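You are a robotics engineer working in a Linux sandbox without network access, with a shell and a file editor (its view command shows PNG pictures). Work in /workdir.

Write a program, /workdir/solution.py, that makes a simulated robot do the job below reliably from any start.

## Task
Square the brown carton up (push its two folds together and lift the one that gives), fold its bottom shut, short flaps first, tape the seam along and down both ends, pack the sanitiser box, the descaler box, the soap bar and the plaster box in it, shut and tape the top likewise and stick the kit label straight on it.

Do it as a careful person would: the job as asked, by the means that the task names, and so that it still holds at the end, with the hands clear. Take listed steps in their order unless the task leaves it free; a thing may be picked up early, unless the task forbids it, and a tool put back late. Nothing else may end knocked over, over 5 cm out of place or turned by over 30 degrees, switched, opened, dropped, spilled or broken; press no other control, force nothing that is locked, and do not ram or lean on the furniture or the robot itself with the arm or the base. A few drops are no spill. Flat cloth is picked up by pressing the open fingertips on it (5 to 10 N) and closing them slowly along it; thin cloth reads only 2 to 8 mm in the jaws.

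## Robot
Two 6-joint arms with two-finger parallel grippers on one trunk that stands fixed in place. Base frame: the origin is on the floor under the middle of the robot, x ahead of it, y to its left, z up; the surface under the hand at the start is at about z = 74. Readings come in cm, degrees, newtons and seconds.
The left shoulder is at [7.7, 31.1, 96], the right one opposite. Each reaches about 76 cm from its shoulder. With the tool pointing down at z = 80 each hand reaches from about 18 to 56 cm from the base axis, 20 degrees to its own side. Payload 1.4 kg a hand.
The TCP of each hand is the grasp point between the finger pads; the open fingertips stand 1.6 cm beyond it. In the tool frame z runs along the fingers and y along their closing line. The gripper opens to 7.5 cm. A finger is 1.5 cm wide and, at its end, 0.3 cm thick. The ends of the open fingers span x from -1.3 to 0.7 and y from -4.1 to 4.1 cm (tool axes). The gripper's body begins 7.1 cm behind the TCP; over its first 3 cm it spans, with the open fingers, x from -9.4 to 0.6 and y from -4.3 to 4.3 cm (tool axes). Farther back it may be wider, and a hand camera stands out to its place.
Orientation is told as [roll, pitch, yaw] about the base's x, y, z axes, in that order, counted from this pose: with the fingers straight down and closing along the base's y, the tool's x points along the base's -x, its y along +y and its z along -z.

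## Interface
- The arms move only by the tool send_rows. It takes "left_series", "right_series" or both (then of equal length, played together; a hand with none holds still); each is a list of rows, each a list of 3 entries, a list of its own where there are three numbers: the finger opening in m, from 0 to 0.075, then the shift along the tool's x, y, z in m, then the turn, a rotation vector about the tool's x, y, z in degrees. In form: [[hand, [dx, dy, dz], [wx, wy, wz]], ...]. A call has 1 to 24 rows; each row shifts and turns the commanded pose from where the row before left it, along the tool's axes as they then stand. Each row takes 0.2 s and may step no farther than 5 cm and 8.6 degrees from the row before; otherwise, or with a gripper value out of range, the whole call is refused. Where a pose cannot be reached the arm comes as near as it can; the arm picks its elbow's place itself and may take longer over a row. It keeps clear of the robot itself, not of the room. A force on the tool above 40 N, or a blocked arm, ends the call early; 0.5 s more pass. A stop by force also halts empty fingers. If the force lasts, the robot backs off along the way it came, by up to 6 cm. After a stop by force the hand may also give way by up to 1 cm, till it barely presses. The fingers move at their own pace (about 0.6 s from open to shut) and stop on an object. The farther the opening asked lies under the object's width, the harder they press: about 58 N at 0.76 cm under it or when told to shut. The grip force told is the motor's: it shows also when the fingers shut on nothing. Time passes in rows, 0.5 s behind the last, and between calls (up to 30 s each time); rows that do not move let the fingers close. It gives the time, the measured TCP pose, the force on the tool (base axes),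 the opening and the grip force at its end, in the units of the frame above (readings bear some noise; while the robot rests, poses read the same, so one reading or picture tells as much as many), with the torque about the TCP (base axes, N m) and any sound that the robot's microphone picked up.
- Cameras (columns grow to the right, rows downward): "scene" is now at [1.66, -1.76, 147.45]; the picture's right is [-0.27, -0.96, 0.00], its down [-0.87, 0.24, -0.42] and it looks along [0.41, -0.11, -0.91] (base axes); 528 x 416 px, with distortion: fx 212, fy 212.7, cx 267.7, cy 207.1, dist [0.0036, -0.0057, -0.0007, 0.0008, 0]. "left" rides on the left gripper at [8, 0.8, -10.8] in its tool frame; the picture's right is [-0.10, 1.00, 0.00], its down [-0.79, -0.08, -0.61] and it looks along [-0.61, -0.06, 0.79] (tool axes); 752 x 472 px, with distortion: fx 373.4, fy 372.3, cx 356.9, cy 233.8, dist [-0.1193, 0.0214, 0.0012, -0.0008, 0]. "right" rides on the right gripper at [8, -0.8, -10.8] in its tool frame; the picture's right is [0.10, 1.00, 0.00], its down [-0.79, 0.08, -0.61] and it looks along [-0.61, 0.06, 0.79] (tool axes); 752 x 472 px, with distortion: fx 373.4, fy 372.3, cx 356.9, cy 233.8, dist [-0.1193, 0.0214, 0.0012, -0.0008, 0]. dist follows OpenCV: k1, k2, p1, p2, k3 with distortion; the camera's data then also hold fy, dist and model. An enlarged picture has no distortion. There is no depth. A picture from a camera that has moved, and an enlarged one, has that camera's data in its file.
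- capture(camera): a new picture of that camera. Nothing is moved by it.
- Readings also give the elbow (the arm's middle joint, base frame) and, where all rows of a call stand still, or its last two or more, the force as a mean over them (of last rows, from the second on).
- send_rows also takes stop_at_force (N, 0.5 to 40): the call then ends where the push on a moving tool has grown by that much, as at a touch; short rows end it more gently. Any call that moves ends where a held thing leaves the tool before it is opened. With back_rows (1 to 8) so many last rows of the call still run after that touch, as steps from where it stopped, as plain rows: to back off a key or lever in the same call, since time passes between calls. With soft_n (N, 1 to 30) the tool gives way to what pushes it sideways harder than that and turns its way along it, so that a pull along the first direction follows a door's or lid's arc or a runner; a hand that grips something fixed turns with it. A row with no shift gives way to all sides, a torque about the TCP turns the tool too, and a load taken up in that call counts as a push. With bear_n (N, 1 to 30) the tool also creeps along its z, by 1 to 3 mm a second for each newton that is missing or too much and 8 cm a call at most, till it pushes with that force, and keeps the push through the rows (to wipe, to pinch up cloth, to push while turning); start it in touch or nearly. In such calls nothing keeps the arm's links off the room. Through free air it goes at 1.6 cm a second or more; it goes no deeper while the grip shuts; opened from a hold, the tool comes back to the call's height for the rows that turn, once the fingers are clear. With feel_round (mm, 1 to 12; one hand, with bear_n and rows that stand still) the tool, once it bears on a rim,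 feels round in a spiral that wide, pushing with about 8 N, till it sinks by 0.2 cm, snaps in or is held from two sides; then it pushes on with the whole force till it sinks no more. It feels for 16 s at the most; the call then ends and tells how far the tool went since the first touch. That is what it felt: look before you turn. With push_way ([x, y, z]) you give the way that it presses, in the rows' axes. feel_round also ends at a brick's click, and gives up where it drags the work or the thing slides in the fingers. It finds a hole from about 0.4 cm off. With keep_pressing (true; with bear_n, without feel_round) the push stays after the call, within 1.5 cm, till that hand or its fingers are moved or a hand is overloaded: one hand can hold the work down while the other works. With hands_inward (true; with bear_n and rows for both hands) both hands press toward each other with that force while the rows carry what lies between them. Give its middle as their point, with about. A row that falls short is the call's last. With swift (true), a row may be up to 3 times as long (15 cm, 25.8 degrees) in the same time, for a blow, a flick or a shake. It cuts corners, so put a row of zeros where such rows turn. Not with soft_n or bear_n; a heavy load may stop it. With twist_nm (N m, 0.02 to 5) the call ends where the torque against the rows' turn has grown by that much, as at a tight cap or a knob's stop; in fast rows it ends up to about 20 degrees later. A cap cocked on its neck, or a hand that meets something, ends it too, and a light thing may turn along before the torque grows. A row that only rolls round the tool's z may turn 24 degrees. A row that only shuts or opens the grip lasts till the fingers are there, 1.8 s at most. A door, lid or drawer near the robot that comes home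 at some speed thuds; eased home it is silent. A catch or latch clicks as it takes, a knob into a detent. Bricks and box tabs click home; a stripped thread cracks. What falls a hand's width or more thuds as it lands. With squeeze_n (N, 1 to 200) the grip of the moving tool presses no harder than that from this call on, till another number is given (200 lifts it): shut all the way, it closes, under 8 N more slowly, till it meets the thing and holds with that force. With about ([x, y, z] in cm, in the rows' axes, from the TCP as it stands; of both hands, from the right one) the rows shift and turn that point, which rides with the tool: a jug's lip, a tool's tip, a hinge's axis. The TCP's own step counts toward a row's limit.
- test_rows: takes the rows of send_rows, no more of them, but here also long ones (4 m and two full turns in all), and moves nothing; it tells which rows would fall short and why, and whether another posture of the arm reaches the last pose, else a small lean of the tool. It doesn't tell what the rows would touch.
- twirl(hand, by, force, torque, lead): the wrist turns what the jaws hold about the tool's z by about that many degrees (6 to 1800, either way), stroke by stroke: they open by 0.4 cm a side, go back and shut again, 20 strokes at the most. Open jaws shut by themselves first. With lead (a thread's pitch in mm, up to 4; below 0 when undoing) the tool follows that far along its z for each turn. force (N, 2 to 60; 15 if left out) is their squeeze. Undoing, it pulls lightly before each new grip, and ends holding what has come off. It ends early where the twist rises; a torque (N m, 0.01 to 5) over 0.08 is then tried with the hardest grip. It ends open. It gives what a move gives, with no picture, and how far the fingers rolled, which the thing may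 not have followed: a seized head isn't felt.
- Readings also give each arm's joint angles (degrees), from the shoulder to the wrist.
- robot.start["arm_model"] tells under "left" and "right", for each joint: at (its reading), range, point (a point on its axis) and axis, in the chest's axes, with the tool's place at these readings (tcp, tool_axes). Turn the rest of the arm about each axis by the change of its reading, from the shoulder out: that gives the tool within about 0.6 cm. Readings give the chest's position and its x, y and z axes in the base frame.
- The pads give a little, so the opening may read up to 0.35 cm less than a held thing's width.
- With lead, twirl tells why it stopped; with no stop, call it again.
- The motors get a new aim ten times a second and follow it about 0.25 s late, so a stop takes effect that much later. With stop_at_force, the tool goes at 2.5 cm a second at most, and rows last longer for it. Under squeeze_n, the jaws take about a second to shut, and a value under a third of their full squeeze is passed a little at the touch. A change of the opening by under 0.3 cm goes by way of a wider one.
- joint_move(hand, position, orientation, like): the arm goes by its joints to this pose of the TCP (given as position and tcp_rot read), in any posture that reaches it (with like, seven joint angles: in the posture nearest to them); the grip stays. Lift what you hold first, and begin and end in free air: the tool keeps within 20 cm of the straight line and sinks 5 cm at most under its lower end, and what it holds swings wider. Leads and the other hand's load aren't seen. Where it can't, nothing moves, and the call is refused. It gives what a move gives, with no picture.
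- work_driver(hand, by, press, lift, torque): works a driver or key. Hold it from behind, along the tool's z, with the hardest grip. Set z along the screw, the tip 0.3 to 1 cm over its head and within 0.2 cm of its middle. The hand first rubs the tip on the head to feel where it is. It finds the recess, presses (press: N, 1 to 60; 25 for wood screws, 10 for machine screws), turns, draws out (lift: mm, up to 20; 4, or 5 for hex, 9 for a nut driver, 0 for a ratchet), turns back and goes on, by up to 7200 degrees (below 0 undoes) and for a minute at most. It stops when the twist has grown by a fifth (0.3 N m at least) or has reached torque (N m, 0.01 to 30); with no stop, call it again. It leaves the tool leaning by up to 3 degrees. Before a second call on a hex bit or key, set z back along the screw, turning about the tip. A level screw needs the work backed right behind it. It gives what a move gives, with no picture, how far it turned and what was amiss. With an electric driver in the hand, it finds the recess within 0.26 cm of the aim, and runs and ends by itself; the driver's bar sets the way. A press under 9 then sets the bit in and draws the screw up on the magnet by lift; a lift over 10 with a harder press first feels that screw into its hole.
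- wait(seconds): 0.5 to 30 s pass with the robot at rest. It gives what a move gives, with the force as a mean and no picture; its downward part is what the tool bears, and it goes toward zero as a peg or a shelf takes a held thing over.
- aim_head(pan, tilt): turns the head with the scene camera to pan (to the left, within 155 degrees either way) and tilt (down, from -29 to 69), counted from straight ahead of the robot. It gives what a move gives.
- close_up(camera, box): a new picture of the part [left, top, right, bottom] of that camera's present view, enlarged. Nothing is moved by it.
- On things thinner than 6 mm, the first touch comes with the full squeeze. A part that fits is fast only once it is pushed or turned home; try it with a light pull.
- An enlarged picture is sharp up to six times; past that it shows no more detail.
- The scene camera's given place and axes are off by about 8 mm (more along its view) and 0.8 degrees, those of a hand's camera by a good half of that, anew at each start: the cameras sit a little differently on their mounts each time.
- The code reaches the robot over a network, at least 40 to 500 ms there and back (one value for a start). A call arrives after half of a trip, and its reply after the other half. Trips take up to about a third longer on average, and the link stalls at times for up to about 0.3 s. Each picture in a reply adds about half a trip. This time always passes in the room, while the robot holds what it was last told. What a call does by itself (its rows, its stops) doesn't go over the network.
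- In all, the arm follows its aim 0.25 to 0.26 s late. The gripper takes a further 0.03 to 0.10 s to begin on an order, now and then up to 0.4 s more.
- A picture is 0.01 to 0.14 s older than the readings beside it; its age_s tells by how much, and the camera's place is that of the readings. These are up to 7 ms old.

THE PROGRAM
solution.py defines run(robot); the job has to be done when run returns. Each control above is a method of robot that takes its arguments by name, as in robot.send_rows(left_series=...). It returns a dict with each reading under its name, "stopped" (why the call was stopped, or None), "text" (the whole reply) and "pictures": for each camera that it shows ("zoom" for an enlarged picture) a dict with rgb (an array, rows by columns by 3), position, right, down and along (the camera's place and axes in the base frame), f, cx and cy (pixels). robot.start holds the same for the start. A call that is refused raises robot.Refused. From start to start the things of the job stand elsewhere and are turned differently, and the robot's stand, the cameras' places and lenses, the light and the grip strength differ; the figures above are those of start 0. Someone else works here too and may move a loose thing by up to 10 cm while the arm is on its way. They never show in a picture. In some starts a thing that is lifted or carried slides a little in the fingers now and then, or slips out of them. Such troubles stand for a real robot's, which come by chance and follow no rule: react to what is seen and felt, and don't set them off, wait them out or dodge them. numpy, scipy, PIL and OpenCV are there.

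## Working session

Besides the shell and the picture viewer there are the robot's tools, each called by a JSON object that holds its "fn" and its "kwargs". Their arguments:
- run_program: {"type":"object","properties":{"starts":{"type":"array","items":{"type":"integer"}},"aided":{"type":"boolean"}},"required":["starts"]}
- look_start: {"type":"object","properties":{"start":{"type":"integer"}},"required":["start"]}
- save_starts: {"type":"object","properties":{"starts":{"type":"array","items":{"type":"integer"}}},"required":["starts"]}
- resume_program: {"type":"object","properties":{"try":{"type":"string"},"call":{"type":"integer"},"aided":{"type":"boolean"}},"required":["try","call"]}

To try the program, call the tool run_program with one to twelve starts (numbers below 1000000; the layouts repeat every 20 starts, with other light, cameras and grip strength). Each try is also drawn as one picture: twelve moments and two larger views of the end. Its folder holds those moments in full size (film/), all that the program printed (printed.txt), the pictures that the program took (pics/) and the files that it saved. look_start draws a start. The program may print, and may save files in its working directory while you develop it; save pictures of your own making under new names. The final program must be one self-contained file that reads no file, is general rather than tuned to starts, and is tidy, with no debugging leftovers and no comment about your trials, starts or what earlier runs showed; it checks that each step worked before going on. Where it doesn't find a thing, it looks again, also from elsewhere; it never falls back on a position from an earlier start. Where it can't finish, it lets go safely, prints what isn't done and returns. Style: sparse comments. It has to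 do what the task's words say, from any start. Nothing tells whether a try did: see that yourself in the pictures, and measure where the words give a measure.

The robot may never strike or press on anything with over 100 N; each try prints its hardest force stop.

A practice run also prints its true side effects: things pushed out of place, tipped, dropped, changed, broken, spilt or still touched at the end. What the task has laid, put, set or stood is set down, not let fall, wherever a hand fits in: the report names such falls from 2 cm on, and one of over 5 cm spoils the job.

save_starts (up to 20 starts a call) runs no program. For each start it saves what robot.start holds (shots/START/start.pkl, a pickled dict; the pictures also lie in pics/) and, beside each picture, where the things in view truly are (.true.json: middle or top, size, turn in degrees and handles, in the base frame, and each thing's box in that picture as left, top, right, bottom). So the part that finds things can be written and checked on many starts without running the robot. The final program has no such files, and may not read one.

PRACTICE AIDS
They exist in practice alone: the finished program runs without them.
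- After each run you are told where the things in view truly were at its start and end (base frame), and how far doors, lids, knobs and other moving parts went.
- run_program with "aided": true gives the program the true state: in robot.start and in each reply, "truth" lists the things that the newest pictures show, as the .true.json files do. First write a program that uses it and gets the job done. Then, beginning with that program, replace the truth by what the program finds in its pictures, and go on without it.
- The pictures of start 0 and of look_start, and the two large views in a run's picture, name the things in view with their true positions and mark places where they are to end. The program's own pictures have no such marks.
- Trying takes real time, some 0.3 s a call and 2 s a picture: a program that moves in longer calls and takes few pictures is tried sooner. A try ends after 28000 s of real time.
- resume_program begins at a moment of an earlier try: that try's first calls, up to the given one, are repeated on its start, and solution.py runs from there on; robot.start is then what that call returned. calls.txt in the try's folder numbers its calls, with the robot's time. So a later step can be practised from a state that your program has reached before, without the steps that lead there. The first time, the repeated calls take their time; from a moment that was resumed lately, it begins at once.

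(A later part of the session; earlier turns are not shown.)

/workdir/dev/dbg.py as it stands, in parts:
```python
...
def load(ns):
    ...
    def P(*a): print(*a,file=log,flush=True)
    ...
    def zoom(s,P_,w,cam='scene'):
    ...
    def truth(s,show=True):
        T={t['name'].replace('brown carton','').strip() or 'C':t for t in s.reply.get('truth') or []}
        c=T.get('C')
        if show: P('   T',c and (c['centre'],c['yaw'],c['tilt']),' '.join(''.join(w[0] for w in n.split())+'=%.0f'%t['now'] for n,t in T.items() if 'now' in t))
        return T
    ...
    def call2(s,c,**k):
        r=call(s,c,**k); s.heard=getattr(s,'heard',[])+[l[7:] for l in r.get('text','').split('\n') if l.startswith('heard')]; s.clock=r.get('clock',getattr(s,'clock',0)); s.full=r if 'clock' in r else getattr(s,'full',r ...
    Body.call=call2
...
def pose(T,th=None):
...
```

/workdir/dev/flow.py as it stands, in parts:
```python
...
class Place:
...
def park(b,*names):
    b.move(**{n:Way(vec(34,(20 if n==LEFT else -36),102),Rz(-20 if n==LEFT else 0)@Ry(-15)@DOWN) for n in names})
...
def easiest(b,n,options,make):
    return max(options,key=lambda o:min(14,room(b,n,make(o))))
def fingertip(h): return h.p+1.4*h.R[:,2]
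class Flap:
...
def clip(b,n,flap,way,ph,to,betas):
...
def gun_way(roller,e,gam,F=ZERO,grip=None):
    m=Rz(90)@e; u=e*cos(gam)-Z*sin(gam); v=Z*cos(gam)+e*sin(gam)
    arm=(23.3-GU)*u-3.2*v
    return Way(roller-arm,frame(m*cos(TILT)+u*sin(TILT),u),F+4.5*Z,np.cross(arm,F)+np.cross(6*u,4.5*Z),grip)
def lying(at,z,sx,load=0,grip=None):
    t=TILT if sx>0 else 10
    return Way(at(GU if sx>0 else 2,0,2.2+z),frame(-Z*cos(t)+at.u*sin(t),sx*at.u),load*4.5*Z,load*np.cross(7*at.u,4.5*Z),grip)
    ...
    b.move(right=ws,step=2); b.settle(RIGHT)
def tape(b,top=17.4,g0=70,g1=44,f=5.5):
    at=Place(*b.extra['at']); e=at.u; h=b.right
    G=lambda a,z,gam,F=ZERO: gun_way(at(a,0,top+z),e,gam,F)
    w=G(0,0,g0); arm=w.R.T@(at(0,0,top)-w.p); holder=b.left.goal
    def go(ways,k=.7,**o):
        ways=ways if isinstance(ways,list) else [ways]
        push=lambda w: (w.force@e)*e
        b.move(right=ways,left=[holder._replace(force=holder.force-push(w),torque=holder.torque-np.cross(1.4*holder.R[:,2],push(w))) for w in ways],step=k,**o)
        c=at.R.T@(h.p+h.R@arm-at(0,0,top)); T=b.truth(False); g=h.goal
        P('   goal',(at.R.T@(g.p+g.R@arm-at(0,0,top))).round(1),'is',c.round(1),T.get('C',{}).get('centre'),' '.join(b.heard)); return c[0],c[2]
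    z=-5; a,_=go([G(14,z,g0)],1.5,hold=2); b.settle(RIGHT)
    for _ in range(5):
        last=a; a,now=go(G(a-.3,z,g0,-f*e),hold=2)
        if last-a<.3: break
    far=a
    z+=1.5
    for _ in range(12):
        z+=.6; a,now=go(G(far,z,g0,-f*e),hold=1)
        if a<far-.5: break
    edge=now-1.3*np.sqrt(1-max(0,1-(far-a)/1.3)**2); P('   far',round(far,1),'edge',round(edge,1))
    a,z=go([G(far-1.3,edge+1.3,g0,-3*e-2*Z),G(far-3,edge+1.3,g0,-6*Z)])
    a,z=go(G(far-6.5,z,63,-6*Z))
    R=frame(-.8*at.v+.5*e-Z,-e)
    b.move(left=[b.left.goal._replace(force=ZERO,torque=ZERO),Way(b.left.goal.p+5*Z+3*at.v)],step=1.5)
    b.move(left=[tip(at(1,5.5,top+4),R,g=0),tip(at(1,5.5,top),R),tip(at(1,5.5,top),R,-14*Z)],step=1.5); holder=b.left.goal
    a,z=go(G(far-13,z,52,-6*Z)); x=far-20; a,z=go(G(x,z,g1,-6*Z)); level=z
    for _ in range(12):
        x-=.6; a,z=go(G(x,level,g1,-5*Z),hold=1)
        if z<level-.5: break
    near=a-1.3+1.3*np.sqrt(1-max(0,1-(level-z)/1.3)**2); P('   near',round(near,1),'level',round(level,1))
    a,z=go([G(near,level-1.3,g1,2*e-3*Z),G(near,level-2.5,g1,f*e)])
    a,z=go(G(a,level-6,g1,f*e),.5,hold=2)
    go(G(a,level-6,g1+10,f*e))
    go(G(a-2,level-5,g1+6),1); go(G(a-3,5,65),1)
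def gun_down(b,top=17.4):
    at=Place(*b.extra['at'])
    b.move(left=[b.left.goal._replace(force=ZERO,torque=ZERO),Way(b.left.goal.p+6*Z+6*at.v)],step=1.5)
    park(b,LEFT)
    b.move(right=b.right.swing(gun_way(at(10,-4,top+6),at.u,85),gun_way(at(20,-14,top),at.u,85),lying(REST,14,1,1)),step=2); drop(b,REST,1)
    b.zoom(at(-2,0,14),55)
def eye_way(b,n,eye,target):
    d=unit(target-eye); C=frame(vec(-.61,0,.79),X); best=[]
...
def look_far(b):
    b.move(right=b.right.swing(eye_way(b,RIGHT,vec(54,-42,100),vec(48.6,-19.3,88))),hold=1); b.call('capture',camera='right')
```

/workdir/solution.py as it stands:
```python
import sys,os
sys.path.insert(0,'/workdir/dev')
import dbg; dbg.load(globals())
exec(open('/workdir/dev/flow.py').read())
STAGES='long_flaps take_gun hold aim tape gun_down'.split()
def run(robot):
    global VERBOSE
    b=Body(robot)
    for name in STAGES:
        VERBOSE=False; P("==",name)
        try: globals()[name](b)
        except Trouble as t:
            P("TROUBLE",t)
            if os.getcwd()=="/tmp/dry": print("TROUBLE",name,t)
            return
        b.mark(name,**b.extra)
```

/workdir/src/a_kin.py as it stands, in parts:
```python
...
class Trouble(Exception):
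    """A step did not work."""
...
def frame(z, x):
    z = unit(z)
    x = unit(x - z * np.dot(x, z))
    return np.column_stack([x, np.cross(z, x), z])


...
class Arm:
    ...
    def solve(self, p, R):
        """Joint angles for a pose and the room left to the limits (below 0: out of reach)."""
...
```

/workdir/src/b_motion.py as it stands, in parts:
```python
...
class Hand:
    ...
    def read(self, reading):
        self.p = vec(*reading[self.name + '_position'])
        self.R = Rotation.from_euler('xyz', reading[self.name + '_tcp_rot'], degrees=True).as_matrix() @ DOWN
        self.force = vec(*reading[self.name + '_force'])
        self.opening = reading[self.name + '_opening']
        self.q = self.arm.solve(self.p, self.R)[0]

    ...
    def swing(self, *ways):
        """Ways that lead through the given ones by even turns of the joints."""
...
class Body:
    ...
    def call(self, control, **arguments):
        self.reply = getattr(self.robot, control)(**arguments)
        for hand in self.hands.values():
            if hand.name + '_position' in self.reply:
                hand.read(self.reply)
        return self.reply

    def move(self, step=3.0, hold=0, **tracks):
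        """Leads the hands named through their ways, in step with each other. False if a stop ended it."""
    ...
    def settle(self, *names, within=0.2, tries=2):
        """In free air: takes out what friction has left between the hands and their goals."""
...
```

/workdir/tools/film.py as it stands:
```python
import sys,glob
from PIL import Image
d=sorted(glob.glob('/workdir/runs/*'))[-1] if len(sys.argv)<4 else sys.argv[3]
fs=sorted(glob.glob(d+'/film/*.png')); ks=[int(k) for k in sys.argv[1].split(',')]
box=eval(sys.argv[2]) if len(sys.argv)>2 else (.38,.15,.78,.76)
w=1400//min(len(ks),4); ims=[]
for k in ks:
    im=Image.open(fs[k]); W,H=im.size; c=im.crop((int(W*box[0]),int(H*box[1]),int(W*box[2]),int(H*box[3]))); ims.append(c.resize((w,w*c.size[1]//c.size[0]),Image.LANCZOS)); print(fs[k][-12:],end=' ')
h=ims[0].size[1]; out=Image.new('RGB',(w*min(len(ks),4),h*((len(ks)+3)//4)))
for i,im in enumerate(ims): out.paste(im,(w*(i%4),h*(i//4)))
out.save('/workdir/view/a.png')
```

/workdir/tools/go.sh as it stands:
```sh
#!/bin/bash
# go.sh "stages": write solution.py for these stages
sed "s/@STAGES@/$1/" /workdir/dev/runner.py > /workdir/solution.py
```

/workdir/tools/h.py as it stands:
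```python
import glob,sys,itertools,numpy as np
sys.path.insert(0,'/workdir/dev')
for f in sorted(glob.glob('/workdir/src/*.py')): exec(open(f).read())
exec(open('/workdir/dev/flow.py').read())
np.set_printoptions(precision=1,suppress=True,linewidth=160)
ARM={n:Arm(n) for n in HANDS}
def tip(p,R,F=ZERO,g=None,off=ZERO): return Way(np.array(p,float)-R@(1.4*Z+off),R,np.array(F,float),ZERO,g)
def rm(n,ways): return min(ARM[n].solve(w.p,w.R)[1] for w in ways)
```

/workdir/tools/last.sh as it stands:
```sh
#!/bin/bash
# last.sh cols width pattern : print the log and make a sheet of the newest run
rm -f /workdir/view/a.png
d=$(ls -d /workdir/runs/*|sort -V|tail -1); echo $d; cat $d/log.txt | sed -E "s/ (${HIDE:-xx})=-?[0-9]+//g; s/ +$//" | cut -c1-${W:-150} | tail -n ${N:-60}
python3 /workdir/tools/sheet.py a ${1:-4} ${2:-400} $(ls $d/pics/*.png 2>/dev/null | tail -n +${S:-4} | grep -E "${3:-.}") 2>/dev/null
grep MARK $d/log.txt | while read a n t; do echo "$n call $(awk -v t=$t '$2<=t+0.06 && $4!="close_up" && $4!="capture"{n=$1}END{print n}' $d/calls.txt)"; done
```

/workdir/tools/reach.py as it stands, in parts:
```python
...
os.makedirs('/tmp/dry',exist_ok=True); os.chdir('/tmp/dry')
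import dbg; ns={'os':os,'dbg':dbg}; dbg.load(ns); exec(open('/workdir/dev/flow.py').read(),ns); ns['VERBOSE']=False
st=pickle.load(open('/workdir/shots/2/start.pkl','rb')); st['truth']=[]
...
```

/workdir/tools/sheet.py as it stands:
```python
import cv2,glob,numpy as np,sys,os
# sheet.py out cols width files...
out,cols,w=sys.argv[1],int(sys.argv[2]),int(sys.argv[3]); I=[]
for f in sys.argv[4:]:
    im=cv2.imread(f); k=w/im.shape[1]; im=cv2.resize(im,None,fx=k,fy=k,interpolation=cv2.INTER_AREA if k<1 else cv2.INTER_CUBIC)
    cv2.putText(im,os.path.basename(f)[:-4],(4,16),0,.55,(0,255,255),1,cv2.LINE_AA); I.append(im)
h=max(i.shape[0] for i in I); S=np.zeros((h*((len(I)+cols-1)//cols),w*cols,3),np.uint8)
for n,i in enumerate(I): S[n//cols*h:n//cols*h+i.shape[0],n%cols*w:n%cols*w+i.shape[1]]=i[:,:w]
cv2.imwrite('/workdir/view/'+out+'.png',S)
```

```bash
cd /workdir; python3 - <<'E'
s=open('dev/flow.py').read()
s=s.replace("""    for _ in range(5):
        last=a; a,now=go(G(a-.3,z,g0,-f*e),hold=2)
        if last-a<.3: break
    far=a
""","""    go(G(11.65,z,g0)); a,_=go(G(11.65,z,g0,-f*e),.4,hold=3); far=np.clip(a,9.5,14)
""")
s=s.replace("""    a,z=go([G(far-1.3,edge+1.3,g0,-3*e-2*Z),G(far-3,edge+1.3,g0,-6*Z)])
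    a,z=go(G(far-6.5,z,63,-6*Z))""","""    z=np.clip(now,-1,3.5); go(G(far-2.5,z,g0,-6*Z),hold=1)
    a,z=go(G(far-6.5,z,63,-6*Z)); z=np.clip(z,-1,3.5)""")
s=s.replace("a,z=go(G(far-13,z,52,-6*Z)); x=far-20; a,z=go(G(x,z,g1,-6*Z)); level=z","go(G(far-13,z,52,-6*Z)); x=far-19; a,z=go(G(x,z,g1,-6*Z)); level=np.clip(z,-1,3.5)")
s=s.replace("""    near=a-1.3+1.3*np.sqrt(1-max(0,1-(level-z)/1.3)**2); P""","""    near=far-23.3; P""")
s=s.replace("a,z=go(G(a,level-6,g1,f*e),.5,hold=2)\n    go(G(a,level-6,g1+10,f*e))\n    go(G(a-2,level-5,g1+6),1); go(G(a-3,5,65),1)","go(G(near,level-6,g1,f*e),.5,hold=2)\n    go(G(near,level-6,g1+10,f*e))\n    go(G(near-2,level-5,g1+6),1); go(G(near-3,5,60),1)")
s=s.replace("    R=frame(-.8*at.v+.5*e-Z,-e)\n    b.move(left=[b.left.goal._replace(force=ZERO,torque=ZERO),Way(b.left.goal.p+5*Z+3*at.v)]","    R=easiest(b,LEFT,[frame(-k*at.v+j*e-Z,-e) for k,j in ((.8,.5),(1,.8),(1.3,1.1))],lambda R:[tip(at(1,5.5,top+z),R) for z in (0,4)])\n    b.move(left=[b.left.goal._replace(force=ZERO,torque=ZERO),Way(b.left.goal.p+5*Z+3*at.v)]")
s=s.replace("b.right.swing(gun_way(at(10,-4,top+6),at.u,85),gun_way(at(20,-14,top),at.u,85),lying(REST,14,1,1))","b.right.swing(gun_way(at(0,-2,top+5),at.u,65),gun_way(at(8,-16,top+3),at.u,70),lying(REST,14,1,1))")
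s=s.replace("    b.zoom(at(-2,0,14),55)\n","    park(b,RIGHT); b.zoom(at(-2,0,14),55); look_far(b)\n")
s=s.replace("vec(54,-42,100),vec(48.6,-19.3,88)","vec(60,-42,100),vec(52,-21,88)")
open('dev/flow.py','w').write(s)
E
python3 tools/dry.py runs/076_start2/short_flaps.pkl | tail -25;  SPOTS="(43,-17.8),(46,-17),(40,-25),(46,-25)" AZ="-15,-21,-28" python3 tools/reach.py "tape"
```

```text
TROUBLE gun_down the right hand cannot reach [ 57. -33.  91.]
dry ok
(43, -17.8) -15 L6q4 R13q3      
(43, -17.8) -21 L6q4 R14q3      
(43, -17.8) -28 L5q4 R18q3      
(46, -17) -15 L6q4 R13q3      
(46, -17) -21 L6q4 R14q3      
(46, -17) -28 L5q4 R19q3      
(40, -25) -15 L6q4 R-25q4     
(40, -25) -21 L6q4 R4q2       
(40, -25) -28 L5q4 R16q3      
(46, -25) -15 L6q4 R3q2       
(46, -25) -21 L6q4 R7q2       
(46, -25) -28 L5far R13q3     
```

```bash
cd /workdir; sed -i 's/vec(60,-42,100),vec(52,-21,88)/vec(55,-44,98),vec(52,-21,88)/' dev/flow.py; python3 tools/dry.py runs/076_start2/short_flaps.pkl | tail -25
```

```text
dry ok
```

{"fn": "resume_program", "kwargs": {"try": "076_start2", "call": 98, "aided": true}}

```text
start 2: the program ran to its end; ended at 356 s after 86 calls; force stops 0; side effects: kit gun is still touched; picture: runs/077_start2/film.png
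truly, at the start (base frame, cm): brown carton middle [46.9, -7.4, 74.2], turned -81.0 degrees; sanitiser box middle [36.3, 16.4, 76.6], turned 75.0 degrees; brown carton inside top [42.5, -8.2, 81.3], turned -81.0 degrees; descaler box middle [38.9, 28.1, 76.3], turned 80.0 degrees; soap bar middle [44.5, 14.5, 76.1], turned 75.0 degrees; plaster box middle [47.1, 26.3, 76.2], turned 80.0 degrees; kit label middle [57.5, 16.2, 81.5], turned -77.0 degrees; brown carton left bottom flap middle [38.2, -5.8, 74.8], turned to 0.0 degrees (shut 90.0, open 0.0); brown carton front bottom flap middle [38.4, -8.9, 74.2], turned to 0.0 degrees (shut 90.0, open 0.0); brown carton left wall middle [46.4, -4.5, 74.8], turned to 2.0 degrees (shut 90.0, open 0.0); brown carton back bottom flap middle [40.7, -22.7, 75.1], turned to 0.0 degrees (shut 90.0, open 0.0); brown carton back wall middle [49.2, -21.2, 75.1], turned to 178.0 degrees (shut 90.0, open 0.0); brown carton left top flap middle [54.5, -3.1, 74.8], turned to 0.0 degrees (shut 90.0, open 0.0); stores board middle [41.7, 21.3, 74.4], turned 77.0 degrees; brown carton front top flap middle [55.4, -6.0, 74.2], turned to 0.0 degrees (shut 90.0, open 0.0); brown carton back top flap middle [57.7, -19.8, 75.1], turned to 0.0 degrees (shut 90.0, open 0.0)
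truly, at the end (base frame, cm): sanitiser box middle [36.3, 16.4, 76.6], turned 75.0 degrees; red tape gun middle [50.7, -20.8, 112.2], turned 4.0 degrees; brown carton back bottom flap middle [39.1, -12.6, 93.4], turned to 53.0 degrees (shut 90.0, open 0.0); brown carton front bottom flap middle [36.5, -20.9, 93.4], turned to 53.2 degrees (shut 90.0, open 0.0); brown carton right bottom flap middle [44.2, -18.4, 90.9], turned to 88.0 degrees (shut 90.0, open 0.0); brown carton left bottom flap middle [31.4, -15.1, 90.9], turned to 88.0 degrees (shut 90.0, open 0.0); brown carton left wall middle [28.0, -14.1, 86.1], turned to 88.5 degrees (shut 90.0, open 0.0); brown carton back wall middle [39.9, -9.9, 86.1], turned to 91.5 degrees (shut 90.0, open 0.0); brown carton right wall middle [47.6, -19.4, 86.1], turned to 88.5 degrees (shut 90.0, open 0.0); brown carton left top flap middle [28.0, -14.1, 77.9], turned to 0.1 degrees (shut 90.0, open 0.0); brown carton back top flap middle [39.8, -10.0, 77.5], turned to 1.2 degrees (shut 90.0, open 0.0); brown carton right top flap middle [47.6, -19.4, 77.9], turned to 0.5 degrees (shut 90.0, open 0.0); stores board middle [41.7, 21.3, 74.4], turned 77.0 degrees
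truly, parts that move: brown carton left bottom flap turns from 90 (shut) to 0 (open) degrees: 0 at the start, 0 to 143.7 on the way, 88 at the end; brown carton front bottom flap turns from 90 (shut) to 0 (open) degrees: 0 at the start, -3.6 to 90.4 on the way, 53.2 at the end; brown carton left wall turns from 90 (shut) to 0 (open) degrees: 2 at the start, 2 to 89.9 on the way, 88.5 at the end; brown carton back bottom flap turns from 90 (shut) to 0 (open) degrees: 0 at the start, -30.4 to 90.3 on the way, 53 at the end; brown carton back wall turns from 90 (shut) to 0 (open) degrees: 178 at the start, 90.1 to 178 on the way, 91.5 at the end; brown carton left top flap turns from 90 (shut) to 0 (open) degrees: 0 at the start, 0 to 0.1 on the way, 0.1 at the end; brown carton front top flap turns from 90 (shut) to 0 (open) degrees: 0 at the start, -0.8 to 11.6 on the way, -0.4 at the end; brown carton back top flap turns from 90 (shut) to 0 (open) degrees: 0 at the start, -2.5 to 4.7 on the way, 1.2 at the end
```

```bash
cd /workdir; N=80 HIDE="bw|.tf|rw" tools/last.sh 2 600
```

```text
/workdir/runs/077_start2
resumed /workdir/runs/076_start2/states.pkl
== long_flaps
   T ([40.5, -24.6, 86.1], -21.0, 90) fbf=-1 lbf=87 rbf=87 lw=90 bbf=-23
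   box [ 43.1 -17.9  86.1] -21 tilt 0
    7 20 7.0 6.5 [15, 87, 87] [41.0, -23.9, 86.1] 88
    44 44 5.9 6.5 [48, 87, 89] [41.0, -24.1, 86.0] 87
    68 74 4.5 6.5 [75, 88, 89, 10] [41.0, -24.5, 86.0] 87
    90 91 4.3 6.5 [90, 90, 90, 11] [40.9, -24.6, 86.0] 87
   T ([40.9, -24.7, 86.0], -14.0, 89) bbf=90 fbf=1 lbf=90 rbf=90 lw=87
   T ([41.2, -26.2, 86.1], -13.0, 90) fbf=1 bbf=51 lbf=87 rbf=89 lw=87
   box [ 43.1 -19.3  86.1] -14 tilt 0
    24 23 5.5 6.5 [18, 51, 87, 88] [41.4, -26.3, 86.7] 88
    47 47 5.1 6.5 [44, 51, 88, 88] [41.7, -26.3, 86.4] 88
    71 77 4.9 6.5 [74, 51, 89, 88] [41.7, -26.3, 86.1] 88
    90 93 4.9 6.5 [90, 51, 90, 90] [41.7, -26.1, 86.1] 88
   T ([41.7, -26.0, 86.1], -11.0, 90) fbf=90 bbf=51 lbf=90 rbf=90 lw=88
   T ([41.9, -25.4, 86.1], -12.0, 90) fbf=51 lbf=88 lw=88 rbf=88 bbf=51
   box [ 43.6 -18.5  86.1] -13 tilt 0
MARK long_flaps 243.4
== take_gun
   grip 2.16
   grip 2.19
MARK take_gun 284.1
== hold
   T ([41.9, -25.4, 86.1], -12.0, 90) fbf=51 rbf=88 lbf=88 lw=88 bbf=51
   box [ 43.6 -18.5  86.1] -13 tilt 0
   T ([41.9, -25.4, 86.1], -12.0, 90) lbf=90 fbf=89 bbf=90 lw=88 rbf=90
MARK hold 293.5
== aim
MARK aim 311.1
== tape
   goal [14.  0. -5.] is [13.7  0.3 -5.4] [41.9, -25.4, 86.1]
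   goal [11.7  0.  -5. ] is [12.  -0.1 -4.7] [41.9, -25.4, 86.1]
   goal [11.7  0.  -5. ] is [10.2  0.4 -5. ] [41.1, -25.2, 86.1]
   goal [10.2 -0.  -2.9] is [ 6.6 -0.  -4.1] [37.5, -24.6, 86.1] rip
   far 10.2 edge -5.4
   goal [ 7.7  0.  -1. ] is [ 6.7 -2.2 -3.8] [37.5, -24.6, 86.1]
   goal [ 3.7 -0.  -1. ] is [ 6.4 -2.8 -1.9] [37.2, -24.5, 86.1]
   goal [-2.8 -0.  -1. ] is [ 6.2 -2.8 -1.8] [37.0, -24.4, 86.1]
   goal [-8.8 -0.  -1. ] is [ 6.2 -2.8 -1.8] [37.0, -24.4, 86.1]
   goal [-9.4 -0.  -1. ] is [ 6.1 -2.5 -1.1] [36.9, -24.3, 86.1]
   goal [-10.  -0.  -1.] is [ 6.  -2.5 -0.8] [36.9, -24.3, 86.1]
   goal [-10.6  -0.   -1. ] is [ 5.9 -2.4 -0.6] [36.8, -24.3, 86.1]
   goal [-11.2  -0.   -1. ] is [ 6.  -2.4 -0.6] [36.8, -24.3, 86.1]
   goal [-11.8  -0.   -1. ] is [ 6.  -2.4 -0.6] [36.8, -24.3, 86.1]
   goal [-12.4  -0.   -1. ] is [ 5.9 -2.4 -0.6] [36.8, -24.3, 86.1]
   goal [-13.  -0.  -1.] is [ 5.9 -2.4 -0.6] [36.8, -24.3, 86.1]
   goal [-13.6  -0.   -1. ] is [ 5.9 -2.4 -0.6] [36.8, -24.3, 86.1]
   goal [-14.2  -0.   -1. ] is [ 5.9 -2.4 -0.6] [36.8, -24.3, 86.1]
   goal [-14.8  -0.   -1. ] is [ 5.9 -2.4 -0.6] [36.8, -24.3, 86.1]
   goal [-15.4  -0.   -1. ] is [ 5.9 -2.4 -0.6] [36.7, -24.3, 86.1]
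   goal [-16.  -0.  -1.] is [ 5.9 -2.4 -0.6] [36.7, -24.3, 86.1]
   near -13.1 level -1.0
   goal [-13.1  -0.   -3.5] is [ 8.2 -0.7 -2.6] [36.8, -24.3, 86.1]
   goal [-13.1  -0.   -7. ] is [10.9 -0.  -1.2] [36.7, -24.3, 86.1] snap
   goal [-13.1  -0.   -7. ] is [11.6 -0.  -3.6] [36.7, -24.3, 86.1]
   goal [-15.1  -0.   -6. ] is [ 6.6 -0.2 -3.9] [36.7, -24.3, 86.1]
   goal [-16.1  -0.    5. ] is [6.5 0.5 6.3] [36.7, -24.3, 86.1]
MARK tape 350.8
== gun_down
TROUBLE the right hand cannot reach [ 44. -33. 114.]
long_flaps call 121
take_gun call 144
hold call 148
aim call 153
tape call 182
```

View /workdir/view/a.png

```text
The path /workdir/view/a.png does not exist. Please provide a valid path.
```

```bash
cd /workdir; python3 - <<'E'
exec(open('/workdir/tools/h.py').read())
import json
L=[json.loads(l) for l in open('runs/077_start2/rec.jsonl')]
at=Place((43.6,-18.5),-13)
k=[i for i,r in enumerate(L) if r['h']=='left' and r['F'][2]<-15][0]
for r in L[k-2:k+20]:
    A=ARM[r['h']]; f=lambda q:(lambda p,R:at.R.T@(p+1.4*R[:,2]-at.o))(*A.pose(np.array(q)))
    q=np.array(r['q']); d=np.array(r['cmd'])-q
    print(r['h'][0],'goal',f(r['goal']).round(1),'is',f(r['q']).round(1),'F',(at.R.T@np.array(r['F'])).round(1),'load',(at.R.T@A.load(q,d)[:3]).round(1),'dq',d.round())
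E
python3 tools/film.py 8,9,10,11 "(.3,.05,.85,.8)"
```

```text
l goal [-4.   0.  23.6] is [-4.  -0.1 23.4] F [0. 0. 0.] load [ 13.  -14.7  14.8] dq [-0. -1. -2. -0.  0.  0.]
l goal [-4.   0.  23.6] is [-3.7 -0.4 24.3] F [0. 0. 0.] load [ 18.2 -20.3  18.5] dq [-0. -1. -2.  1.  0. -0.]
l goal [-4.   0.  17.6] is [-4.1 -0.1 17.7] F [  0.   0. -16.] load [  4.5  -3.3 -10.3] dq [-0.  5.  3.  9. -3. -0.]
r goal [10.6  1.3 33.1] is [10.4  1.5 32.7] F [0.  0.  4.5] load [10.1 -2.4 13.4] dq [ 0. -2. -3. -3. -3. -2.]
r goal [10.6  1.3 33.1] is [10.5  1.6 33.4] F [0.  0.  4.5] load [11.2 -3.1 13.9] dq [ 0. -2. -3. -2. -2. -2.]
r goal [10.6  1.3 33.1] is [10.5  1.5 33.4] F [0.  0.  4.5] load [10.7 -2.9 12.8] dq [ 0. -1. -2. -2. -2. -2.]
r goal [10.6  1.3 31.1] is [10.5  1.5 30.7] F [0.  0.  4.5] load [-11.6   1.2   1.3] dq [ 0. -3. -1. -4. -2. -2.]
l goal [-4.   0.  17.6] is [-4.1 -0.1 17.7] F [  0.   0. -16.] load [  3.5  -2.6 -10.7] dq [-0.  5.  3.  9. -3. -0.]
r goal [10.6  1.3 31.1] is [10.5  1.4 30.9] F [0.  0.  4.5] load [-6.   0.2  5.2] dq [-0. -3. -1. -4. -1. -2.]
r goal [10.6  1.3 31.1] is [10.5  1.4 30.9] F [0.  0.  4.5] load [ 0.  -1.1  9.2] dq [-0. -3. -2. -3. -1. -2.]
r goal [ 8.3  1.3 31.1] is [ 8.5  1.2 31.3] F [0.  0.  4.5] load [-12.2   3.3  -0.1] dq [ 0. -3. -0. -3. -1. -1.]
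l goal [-4.   0.  17.6] is [-4.  -0.1 17.7] F [  0.   0. -16.] load [  3.2  -2.3 -10.8] dq [-0.  5.  3.  9. -3. -0.]
r goal [ 8.3  1.3 31.1] is [ 7.7  1.6 31.3] F [-5.5 -0.   4.5] load [-11.6  -0.6   1.6] dq [ 1. -2.  1.  7. -5.  4.]
l goal [-4.   0.  17.6] is [-2.7  1.1 17.6] F [  5.5   0.  -16. ] load [  6.1  -4.3 -11.3] dq [-1.  5.  3.  8. -2. -0.]
r goal [ 6.9  1.3 33.2] is [ 5.3  1.3 32.2] F [-5.5 -0.   4.5] load [ 6.2 -3.1 17.1] dq [ 1. -2. -2.  6. -5.  3.]
l goal [-4.   0.  17.6] is [-2.6  1.1 17.7] F [  5.5   0.  -16. ] load [  5.3  -3.6 -11.6] dq [-1.  5.  3.  8. -2. -0.]
r goal [ 4.4  1.3 35.1] is [ 4.6  0.4 32.3] F [ 0.   0.  -1.5] load [-9.5  1.   2.2] dq [ 1. -2. -0.  2. -2.  1.]
l goal [-4.   0.  17.6] is [-3.   0.7 17.6] F [  0.   0. -16.] load [ 3.9 -5.4 -8.2] dq [ 0.  5.  3. 11. -5. -0.]
r goal [-1.9  1.3 34.5] is [ 0.1  0.  33.2] F [ 0.   0.  -1.5] load [-12.    3.   -0.1] dq [ 1. -2.  0.  4. -3.  4.]
l goal [-4.   0.  17.6] is [-3.1  0.6 17.6] F [  0.   0. -16.] load [ 6.1 -7.3 -7.4] dq [ 0.  5.  3. 11. -5. -0.]
l goal [-4.   3.  22.6] is [-3.   0.5 17.9] F [0. 0. 0.] load [-3.9 14.6 22.8] dq [-2. -7. -3. 10. -5. -3.]
l goal [ 1.   5.5 17.4] is [-2.7 -0.2 17.9] F [  0.   0. -14.] load [-70.5 167.9 -74.4] dq [-20.   2.  16.  -7. -38.  19.]
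/08_243s.png /09_288s.png /10_322s.png /11_356s.png 
```

View /workdir/view/a.png

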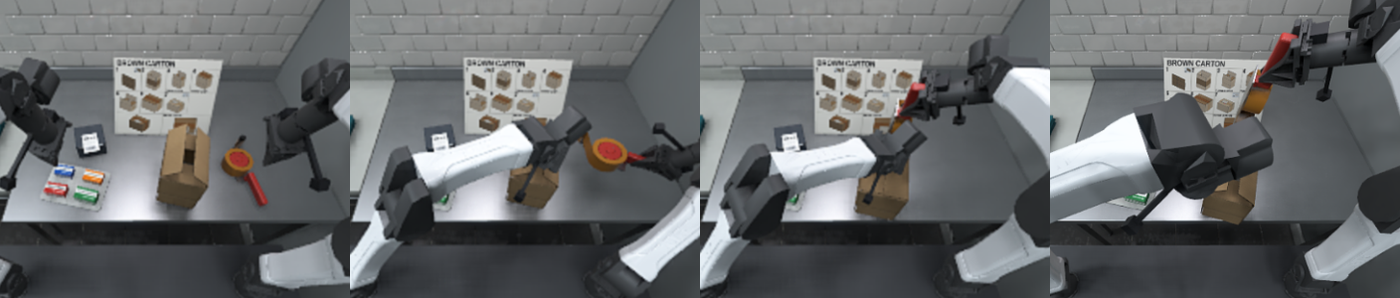

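```bash
cd /workdir; python3 - <<'E'
s=open('dev/dbg.py').read()
s=s.replace("s.clock=r.get('clock'","[P('   !',l[:200]) for l in r.get('text','').split('\\n') if l and c=='send_rows' and not l.startswith(('heard','clock','left_','right_','chest','head'))]; s.clock=r.get('clock'")
open('dev/dbg.py','w').write(s)
E
cat >> dev/flow.py <<'E'
def slide(b,top=17.4):
    at=Place(*b.extra['at']); e=at.u; h=b.right
    G=lambda a,z,gam,F=ZERO: gun_way(at(a,0,top+z),e,gam,F)
    w=G(0,0,70); arm=w.R.T@(at(0,0,top)-w.p)
    def show(t):
        c=at.R.T@(h.p+h.R@arm-at(0,0,top)); T=b.truth(False)
        P(t,b.clock,'roller',c.round(1),'L',(at.R.T@(fingertip(b.left)-at.o)).round(1),'FL',(at.R.T@b.left.force).round(1),'FR',(at.R.T@h.force).round(1),T.get('C',{}).get('centre'),[round(t['now']) for k,t in T.items() if 'flap' in k and 'top' in k])
    b.move(right=G(12,-5,70),hold=2); show('0')
    for f in 2,3,4,5,6,7:
        b.move(right=G(11.65,-5,70,-f*e),step=.5); show(f); b.call('wait',seconds=2); show(' ')
    b.move(right=G(11.65,-5,70,-4*e),step=.5); show(4)
    b.move(right=G(11.65,-3,70,-4*e),step=.5); show('up')
    b.move(right=G(11.65,-1,70,-4*e),step=.5); show('up')
    b.move(right=G(11.65,1,70,-4*e),step=.5); show('up')
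E
tools/go.sh slide; python3 tools/dry.py runs/077_start2/aim.pkl
```

```text
dry ok
```

{"fn": "resume_program", "kwargs": {"try": "077_start2", "call": 153, "aided": true}}

```text
start 2: the program ran to its end; ended at 339 s after 17 calls; force stops 0; side effects: kit carton back bottom is still touched; kit carton front bottom is still touched; kit gun is still touched; picture: runs/078_start2/film.png
truly, at the start (base frame, cm): brown carton middle [46.9, -7.4, 74.2], turned -81.0 degrees; sanitiser box middle [36.3, 16.4, 76.6], turned 75.0 degrees; brown carton inside top [42.5, -8.2, 81.3], turned -81.0 degrees; descaler box middle [38.9, 28.1, 76.3], turned 80.0 degrees; soap bar middle [44.5, 14.5, 76.1], turned 75.0 degrees; plaster box middle [47.1, 26.3, 76.2], turned 80.0 degrees; kit label middle [57.5, 16.2, 81.5], turned -77.0 degrees; brown carton left bottom flap middle [38.2, -5.8, 74.8], turned to 0.0 degrees (shut 90.0, open 0.0); brown carton front bottom flap middle [38.4, -8.9, 74.2], turned to 0.0 degrees (shut 90.0, open 0.0); brown carton left wall middle [46.4, -4.5, 74.8], turned to 2.0 degrees (shut 90.0, open 0.0); brown carton back bottom flap middle [40.7, -22.7, 75.1], turned to 0.0 degrees (shut 90.0, open 0.0); brown carton back wall middle [49.2, -21.2, 75.1], turned to 178.0 degrees (shut 90.0, open 0.0); brown carton left top flap middle [54.5, -3.1, 74.8], turned to 0.0 degrees (shut 90.0, open 0.0); stores board middle [41.7, 21.3, 74.4], turned 77.0 degrees; brown carton front top flap middle [55.4, -6.0, 74.2], turned to 0.0 degrees (shut 90.0, open 0.0); brown carton back top flap middle [57.7, -19.8, 75.1], turned to 0.0 degrees (shut 90.0, open 0.0)
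truly, at the end (base frame, cm): brown carton middle [41.0, -25.3, 86.1], turned -10.0 degrees; sanitiser box middle [36.3, 16.4, 76.6], turned 75.0 degrees; brown carton inside top [42.3, -18.2, 90.6], turned -10.0 degrees; descaler box middle [38.9, 28.1, 76.3], turned 80.0 degrees; plaster box middle [47.1, 26.3, 76.2], turned 80.0 degrees; kit label middle [57.5, 16.2, 81.5], turned -77.0 degrees; brown carton left bottom flap middle [36.0, -17.2, 90.8], turned to 90.0 degrees (shut 90.0, open 0.0); brown carton front bottom flap middle [41.6, -21.8, 91.3], turned to 89.2 degrees (shut 90.0, open 0.0); brown carton back bottom flap middle [43.4, -14.8, 91.2], turned to 90.3 degrees (shut 90.0, open 0.0); red tape gun middle [53.2, -21.2, 107.3], turned -5.0 degrees; brown carton left wall middle [32.5, -16.4, 86.1], turned to 88.1 degrees (shut 90.0, open 0.0); brown carton back wall middle [44.0, -11.2, 86.1], turned to 91.9 degrees (shut 90.0, open 0.0); brown carton right bottom flap middle [49.0, -19.3, 90.8], turned to 90.0 degrees (shut 90.0, open 0.0); brown carton right wall middle [52.5, -20.1, 86.1], turned to 88.1 degrees (shut 90.0, open 0.0); brown carton left top flap middle [32.5, -16.4, 77.9], turned to 0.1 degrees (shut 90.0, open 0.0); brown carton back top flap middle [44.0, -11.3, 77.5], turned to 1.3 degrees (shut 90.0, open 0.0)
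truly, parts that move: brown carton left bottom flap turns from 90 (shut) to 0 (open) degrees: 0 at the start, 0 to 90 on the way, 90 at the end; brown carton front bottom flap turns from 90 (shut) to 0 (open) degrees: 0 at the start, -1.3 to 90.3 on the way, 89.2 at the end; brown carton left wall turns from 90 (shut) to 0 (open) degrees: 2 at the start, 2 to 89.5 on the way, 88.1 at the end; brown carton back bottom flap turns from 90 (shut) to 0 (open) degrees: 0 at the start, -22.7 to 90.3 on the way, 90.3 at the end; brown carton back wall turns from 90 (shut) to 0 (open) degrees: 178 at the start, 90.5 to 178 on the way, 91.9 at the end; brown carton left top flap turns from 90 (shut) to 0 (open) degrees: 0 at the start, 0 to 0.1 on the way, 0.1 at the end; brown carton front top flap turns from 90 (shut) to 0 (open) degrees: 0 at the start, -0.2 to 12.6 on the way, -0 at the end; brown carton back top flap turns from 90 (shut) to 0 (open) degrees: 0 at the start, -3.3 to 5.7 on the way, 1.3 at the end
```

```bash
cd /workdir; N=80 W=200 HIDE="bw|.tf|rw" tools/last.sh 2 600 | uniq
```

```text
/workdir/runs/078_start2
resumed /workdir/runs/077_start2/states.pkl
== slide
   ! right joints allow a turn about the tool's z of: [190.0, -40.0]
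0 312.2 roller [11.9  0.2 -5.2] L [-4.1 -0.1 17.7] FL [-0.1 -0.  12.9] FR [ 2.3 -0.5 -2.5] [42.0, -25.5, 86.1] [0]
   ! right joints allow a turn about the tool's z of: [190.0, -50.0]
2 313.4 roller [11.7  0.3 -5.2] L [-4.1 -0.1 17.7] FL [ 0.3 -0.8 11.5] FR [ 5.9 -1.4 -3.6] [42.0, -25.5, 86.1] [0]
  315.9 roller [11.7  0.2 -5.2] L [-4.1 -0.1 17.7] FL [-0.7 -1.4 13.7] FR [ 5.7  0.7 -3.9] [42.0, -25.5, 86.1] [0]
   ! right joints allow a turn about the tool's z of: [190.0, -50.0]
3 316.9 roller [11.6  0.3 -5.2] L [-4.1 -0.1 17.7] FL [-0.1 -0.  12.6] FR [ 6.6 -0.7 -3.2] [42.0, -25.5, 86.1] [0]
  319.5 roller [11.6  0.3 -5.2] L [-4.1 -0.1 17.7] FL [-1.4 -1.  12.1] FR [ 6.5 -0.9 -2.9] [42.0, -25.5, 86.1] [0]
   ! right joints allow a turn about the tool's z of: [190.0, -50.0]
4 320.2 roller [11.5  0.3 -5.2] L [-4.1 -0.1 17.7] FL [-0.3  0.2 13. ] FR [ 6.   0.5 -4.1] [42.0, -25.5, 86.1] [0]
  322.8 roller [11.5  0.3 -5.2] L [-4.1 -0.1 17.7] FL [-0.5 -0.7 12.9] FR [ 5.1 -0.3 -4.2] [42.0, -25.5, 86.1] [0]
   ! right joints allow a turn about the tool's z of: [190.0, -50.0]
5 323.5 roller [11.3  0.2 -5.3] L [-4.1 -0.1 17.7] FL [-0.4 -0.5 13.3] FR [ 5.9  1.  -4.2] [42.0, -25.5, 86.1] [0]
  326.1 roller [11.3  0.3 -5.3] L [-4.1 -0.1 17.7] FL [ 0.2 -1.  12.6] FR [ 5.5  0.5 -4.3] [42.0, -25.5, 86.1] [0]
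   ! right joints allow a turn about the tool's z of: [190.0, -50.0]
6 327.1 roller [10.1  0.3 -5.3] L [-4.1 -0.  17.7] FL [-0.4 -0.1 11. ] FR [ 6.7 -0.  -3.1] [41.1, -25.3, 86.1] [0]
  329.6 roller [10.   0.3 -5.3] L [-4.1 -0.  17.7] FL [-0.3 -1.2 12.1] FR [ 6.8 -0.3 -2.5] [41.1, -25.3, 86.1] [0]
   ! right joints allow a turn about the tool's z of: [190.0, -50.0]
7 330.4 roller [ 9.9  0.3 -5.4] L [-4.1 -0.  17.7] FL [-0.3 -0.2 12.5] FR [ 7.   0.2 -2.4] [41.1, -25.3, 86.1] [0]
  333.0 roller [ 9.8  0.3 -5.4] L [-4.1 -0.  17.7] FL [ 0.4 -0.3 12. ] FR [ 8.4  0.2 -3.6] [41.0, -25.3, 86.1] [0]
   ! right joints allow a turn about the tool's z of: [190.0, -50.0]
4 334.4 roller [10.2  0.3 -5.2] L [-4.1 -0.  17.7] FL [-0.  -1.1 11.5] FR [ 5.9 -0.7 -3.6] [41.0, -25.3, 86.1] [0]
   ! right joints allow a turn about the tool's z of: [190.0, -50.0]
up 335.9 roller [ 9.9  0.2 -3.6] L [-4.  -0.  17.7] FL [ 0.3 -0.5 11.8] FR [ 2.1  0.5 -5.8] [41.0, -25.3, 86.1] [0]
   ! right joints allow a turn about the tool's z of: [190.0, -50.0]
up 337.5 roller [ 9.9  0.2 -1.6] L [-4.  -0.  17.7] FL [-1.3 -1.1 13.1] FR [ 0.4  0.2 -5.3] [41.0, -25.3, 86.1] [0]
   ! right joints allow a turn about the tool's z of: [190.0, -50.0]
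up 339.2 roller [8.9 0.2 0.9] L [-4.  -0.  17.7] FL [-0.2 -0.7 12.2] FR [-1.1  0.4 -4.4] [41.0, -25.3, 86.1] [0]
MARK slide 339.2
slide call 170
```

```bash
cd /workdir; sed -i "s/if l and c=='send_rows' and not/if l and c=='send_rows' and 'joints allow' not in l and not/" dev/dbg.py; python3 - <<'E'
s=open('dev/flow.py').read()
s=s[:s.index("def slide(b")]
i=s.index("def tape(b"); j=s.index("def gun_down")
s=s[:i]+'''def tape(b,top=17.4,g0=70,g1=44,f=4.3):
    at=Place(*b.extra['at']); e=at.u; h=b.right
    G=lambda a,z,gam,F=ZERO: gun_way(at(a,0,top+z),e,gam,F)
    w=G(0,0,g0); arm=w.R.T@(at(0,0,top)-w.p)
    def go(ways,k=.7,**o):
        b.move(right=ways,step=k,**o)
        c=at.R.T@(h.p+h.R@arm-at(0,0,top)); T=b.truth(False); g=h.goal
        P('   goal',(at.R.T@(g.p+g.R@arm-at(0,0,top))).round(1),'is',c.round(1),T.get('C',{}).get('centre'),' '.join(b.heard)); return c[0],c[2]
    z=-5.5; go(G(13,z,g0),1.5,hold=2); b.settle(RIGHT)
    a,_=go([G(11.65,z,g0),G(11.65,z,g0,-f*e)],.4,hold=3); far=np.clip(a,9.5,14)
    z+=2.5
    for _ in range(9):
        z+=.8; a,now=go(G(far,z,g0,-f*e),hold=1)
        if a<far-1.2 and z>-1.5: break
    else: raise Trouble('edge')
    z=np.clip(now,-1,3.5); a,z=go([G(far-2,z+.3,g0,-2*e-2*Z),G(far-4.5,z+.3,g0,-6*Z)],hold=1); z=np.clip(z,-1,3.5)
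    R=easiest(b,LEFT,[frame(-k*at.v+j*e-Z,-e) for k,j in ((.8,.5),(1,.8),(1.3,1.1))],lambda R:[tip(at(1,5,top+z),R) for z in (0,4)])
    b.move(left=[b.left.goal._replace(force=ZERO,torque=ZERO),Way(b.left.goal.p+2*Z-e),Way(b.left.goal.p+3*Z+6*at.v)],step=1.5); b.truth()
    b.move(left=[tip(at(1,5,top+3),R,g=0),tip(at(1,5,top),R),tip(at(1,5,top),R,-14*Z)],step=1.5); b.truth()
    go(G(far-13,z,55,-6*Z)); x=far-19; a,z=go(G(x,z,g1,-6*Z)); level=np.clip(z,-1,3.5)
    for _ in range(9):
        x-=.7; a,z=go(G(x,level,g1,-5*Z),hold=1)
        if z<level-.7: break
    else: raise Trouble('edge')
    near=far-23.3; P('   near',round(near,1),'level',round(level,1))
    a,z=go([G(near,level-1.3,g1,2*e-3*Z),G(near,level-2.5,g1,f*e)])
    go(G(near,level-6,g1,f*e),.5,hold=2)
    go(G(near,level-6,g1+10,f*e))
    go(G(near-2,level-5,g1+6),1); go(G(near-3,5,60),1)
'''+s[j:]
s=s.replace("gun_way(at(0,-2,top+5),at.u,65),gun_way(at(8,-16,top+3),at.u,70)","gun_way(at(-2,-2,top+5),at.u,60),gun_way(at(12,-14,top+2),at.u,70)")
open('dev/flow.py','w').write(s)
E
tools/go.sh "tape gun_down"; python3 tools/dry.py runs/077_start2/aim.pkl; tools/go.sh "gun_down"; python3 tools/dry.py runs/077_start2/tape.pkl;  tools/go.sh "tape gun_down"
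```

```text
TROUBLE gun_down the right hand cannot reach [ 48. -33. 113.]
dry ok
TROUBLE gun_down the right hand cannot reach [ 48. -33. 113.]
dry ok
```

```bash
cd /workdir; python3 - <<'E'
s=open('dev/flow.py').read()
s=s.replace("    b.move(right=b.right.swing(gun_way(at(-2,-2,top+5),at.u,60),gun_way(at(12,-14,top+2),at.u,70),lying(REST,14,1,1)),step=2)","    w=b.right.goal; p,R=b.right.arm.pose(b.right.arm.solve(w.p,w.R)[0]-vec(45,0,0,0,0,0))\n    b.move(right=b.right.swing(w._replace(p=p,R=R),lying(REST,14,1,1)),step=2)")
open('dev/flow.py','w').write(s)
E
python3 tools/dry.py runs/077_start2/aim.pkl
```

```text
dry ok
```

{"fn": "resume_program", "kwargs": {"try": "077_start2", "call": 153, "aided": true}}

```text
start 2: the program ran to its end; ended at 400 s after 40 calls; force stops 0; side effects: none; picture: runs/079_start2/film.png
truly, at the start (base frame, cm): brown carton middle [46.9, -7.4, 74.2], turned -81.0 degrees; sanitiser box middle [36.3, 16.4, 76.6], turned 75.0 degrees; brown carton inside top [42.5, -8.2, 81.3], turned -81.0 degrees; descaler box middle [38.9, 28.1, 76.3], turned 80.0 degrees; soap bar middle [44.5, 14.5, 76.1], turned 75.0 degrees; plaster box middle [47.1, 26.3, 76.2], turned 80.0 degrees; kit label middle [57.5, 16.2, 81.5], turned -77.0 degrees; brown carton left bottom flap middle [38.2, -5.8, 74.8], turned to 0.0 degrees (shut 90.0, open 0.0); brown carton front bottom flap middle [38.4, -8.9, 74.2], turned to 0.0 degrees (shut 90.0, open 0.0); brown carton left wall middle [46.4, -4.5, 74.8], turned to 2.0 degrees (shut 90.0, open 0.0); brown carton back bottom flap middle [40.7, -22.7, 75.1], turned to 0.0 degrees (shut 90.0, open 0.0); brown carton back wall middle [49.2, -21.2, 75.1], turned to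 178.0 degrees (shut 90.0, open 0.0); brown carton left top flap middle [54.5, -3.1, 74.8], turned to 0.0 degrees (shut 90.0, open 0.0); stores board middle [41.7, 21.3, 74.4], turned 77.0 degrees; brown carton front top flap middle [55.4, -6.0, 74.2], turned to 0.0 degrees (shut 90.0, open 0.0); brown carton back top flap middle [57.7, -19.8, 75.1], turned to 0.0 degrees (shut 90.0, open 0.0)
truly, at the end (base frame, cm): brown carton middle [37.8, -15.2, 86.1], turned -18.0 degrees; sanitiser box middle [36.3, 16.4, 76.6], turned 75.0 degrees; brown carton inside top [40.1, -8.4, 90.6], turned -18.0 degrees; descaler box middle [38.9, 28.1, 76.3], turned 80.0 degrees; soap bar middle [44.5, 14.5, 76.1], turned 75.0 degrees; plaster box middle [47.1, 26.3, 76.2], turned 80.0 degrees; kit label middle [57.5, 16.2, 81.5], turned -77.0 degrees; red tape gun middle [44.3, -45.6, 76.9], turned 64.0 degrees; brown carton right wall middle [50.1, -11.7, 86.1], turned to 87.2 degrees (shut 90.0, open 0.0); brown carton right bottom flap middle [46.7, -10.4, 90.7], turned to 92.4 degrees (shut 90.0, open 0.0); brown carton right top flap middle [50.0, -11.7, 77.9], turned to 0.5 degrees (shut 90.0, open 0.0); brown carton front bottom flap middle [38.7, -12.5, 93.4], turned to 51.7 degrees (shut 90.0, open 0.0); brown carton back bottom flap middle [42.1, -4.5, 93.4], turned to 52.2 degrees (shut 90.0, open 0.0); brown carton front top flap middle [37.8, -15.2, 77.5], turned to -0.7 degrees (shut 90.0, open 0.0); brown carton back wall middle [43.0, -1.8, 86.1], turned to 92.8 degrees (shut 90.0, open 0.0); stores board middle [41.7, 21.3, 74.4], turned 77.0 degrees
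truly, parts that move: brown carton left bottom flap turns from 90 (shut) to 0 (open) degrees: 0 at the start, 0 to 93.3 on the way, 89.8 at the end; brown carton front bottom flap turns from 90 (shut) to 0 (open) degrees: 0 at the start, 0 to 89.4 on the way, 51.7 at the end; brown carton left wall turns from 90 (shut) to 0 (open) degrees: 2 at the start, 2 to 88.7 on the way, 87.2 at the end; brown carton back bottom flap turns from 90 (shut) to 0 (open) degrees: 0 at the start, 0 to 90.7 on the way, 52.2 at the end; brown carton back wall turns from 90 (shut) to 0 (open) degrees: 178 at the start, 91.3 to 178 on the way, 92.8 at the end; brown carton left top flap turns from 90 (shut) to 0 (open) degrees: 0 at the start, 0 to 0.1 on the way, 0.1 at the end; brown carton front top flap turns from 90 (shut) to 0 (open) degrees: 0 at the start, -0.7 to 0 on the way, -0.7 at the end; brown carton back top flap turns from 90 (shut) to 0 (open) degrees: 0 at the start, 0 to 0 on the way, 0 at the end
```

```bash
cd /workdir; N=80 W=200 HIDE="bw|.tf|rw" tools/last.sh 2 600 | uniq
```

```text
/workdir/runs/079_start2
resumed /workdir/runs/077_start2/states.pkl
== tape
   goal [13.   0.  -5.5] is [12.8  0.4 -5.6] [42.1, -25.5, 86.1]
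   goal [11.7  0.  -5.5] is [11.8 -0.  -5.5] [42.1, -25.5, 86.1]
   goal [11.8  0.  -2.2] is [10.2 -0.2 -2.9] [41.3, -25.3, 86.1]
   goal [11.8  0.  -1.4] is [10.2 -0.2 -2.1] [41.3, -25.3, 86.1]
   goal [ 7.3 -0.  -0.7] is [10.3 -1.9 -2.1] [41.2, -25.3, 86.1] rip
   T ([36.2, -19.3, 86.1], -21.0, 90) bbf=53 fbf=60 lbf=88 lw=89
   T ([36.6, -17.2, 86.1], -24.0, 90) bbf=90 fbf=52 lbf=91 lw=89
   goal [-1.2 -0.  -1. ] is [ 2.8 -4.6 -0.6] [36.3, -17.0, 86.1]
   goal [-7.2  0.  -1. ] is [-5.3 -2.5 -0.2] [36.2, -16.7, 86.1]
   goal [-7.9  0.  -0.2] is [-6.7 -2.2 -0.1] [36.2, -16.7, 86.1]
   goal [-8.6 -0.  -0.2] is [-7.5 -2.1 -0.1] [36.2, -16.7, 86.1]
   goal [-9.3 -0.  -0.2] is [-8.4 -1.9 -0.1] [36.2, -16.7, 86.1]
   goal [-10.   -0.   -0.2] is [-9.1 -1.7 -0.1] [36.2, -16.7, 86.1]
   goal [-10.7  -0.   -0.2] is [-10.1  -1.5  -0. ] [36.2, -16.7, 86.1]
   goal [-11.4  -0.   -0.2] is [-10.7  -1.4  -0. ] [36.2, -16.7, 86.1]
   goal [-12.1  -0.   -0.2] is [-11.4  -1.3  -0. ] [36.2, -16.7, 86.1]
   goal [-12.8  -0.   -0.2] is [-12.   -1.1   0. ] [36.2, -16.7, 86.1]
   goal [-13.5  -0.   -0.2] is [-14.3  -2.1  -2.2] [36.2, -16.7, 86.1]
   near -11.5 level -0.2
   goal [-11.5  -0.   -2.7] is [-9.1 -2.  -1.4] [36.2, -16.6, 86.1]
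   goal [-11.5  -0.   -6.2] is [-8.  -2.2 -3.5] [36.2, -16.6, 86.1]
   goal [-11.5  -0.   -6.2] is [-6.6 -2.4 -3.9] [36.2, -16.6, 86.1]
   goal [-13.5   0.   -5.2] is [-13.1  -1.   -5.4] [36.2, -16.5, 86.1]
   goal [-14.5   0.    5. ] is [-14.7   0.2   4.8] [36.2, -16.5, 86.1]
MARK tape 360.6
== gun_down
MARK gun_down 399.9
tape call 178
gun_down call 192
```

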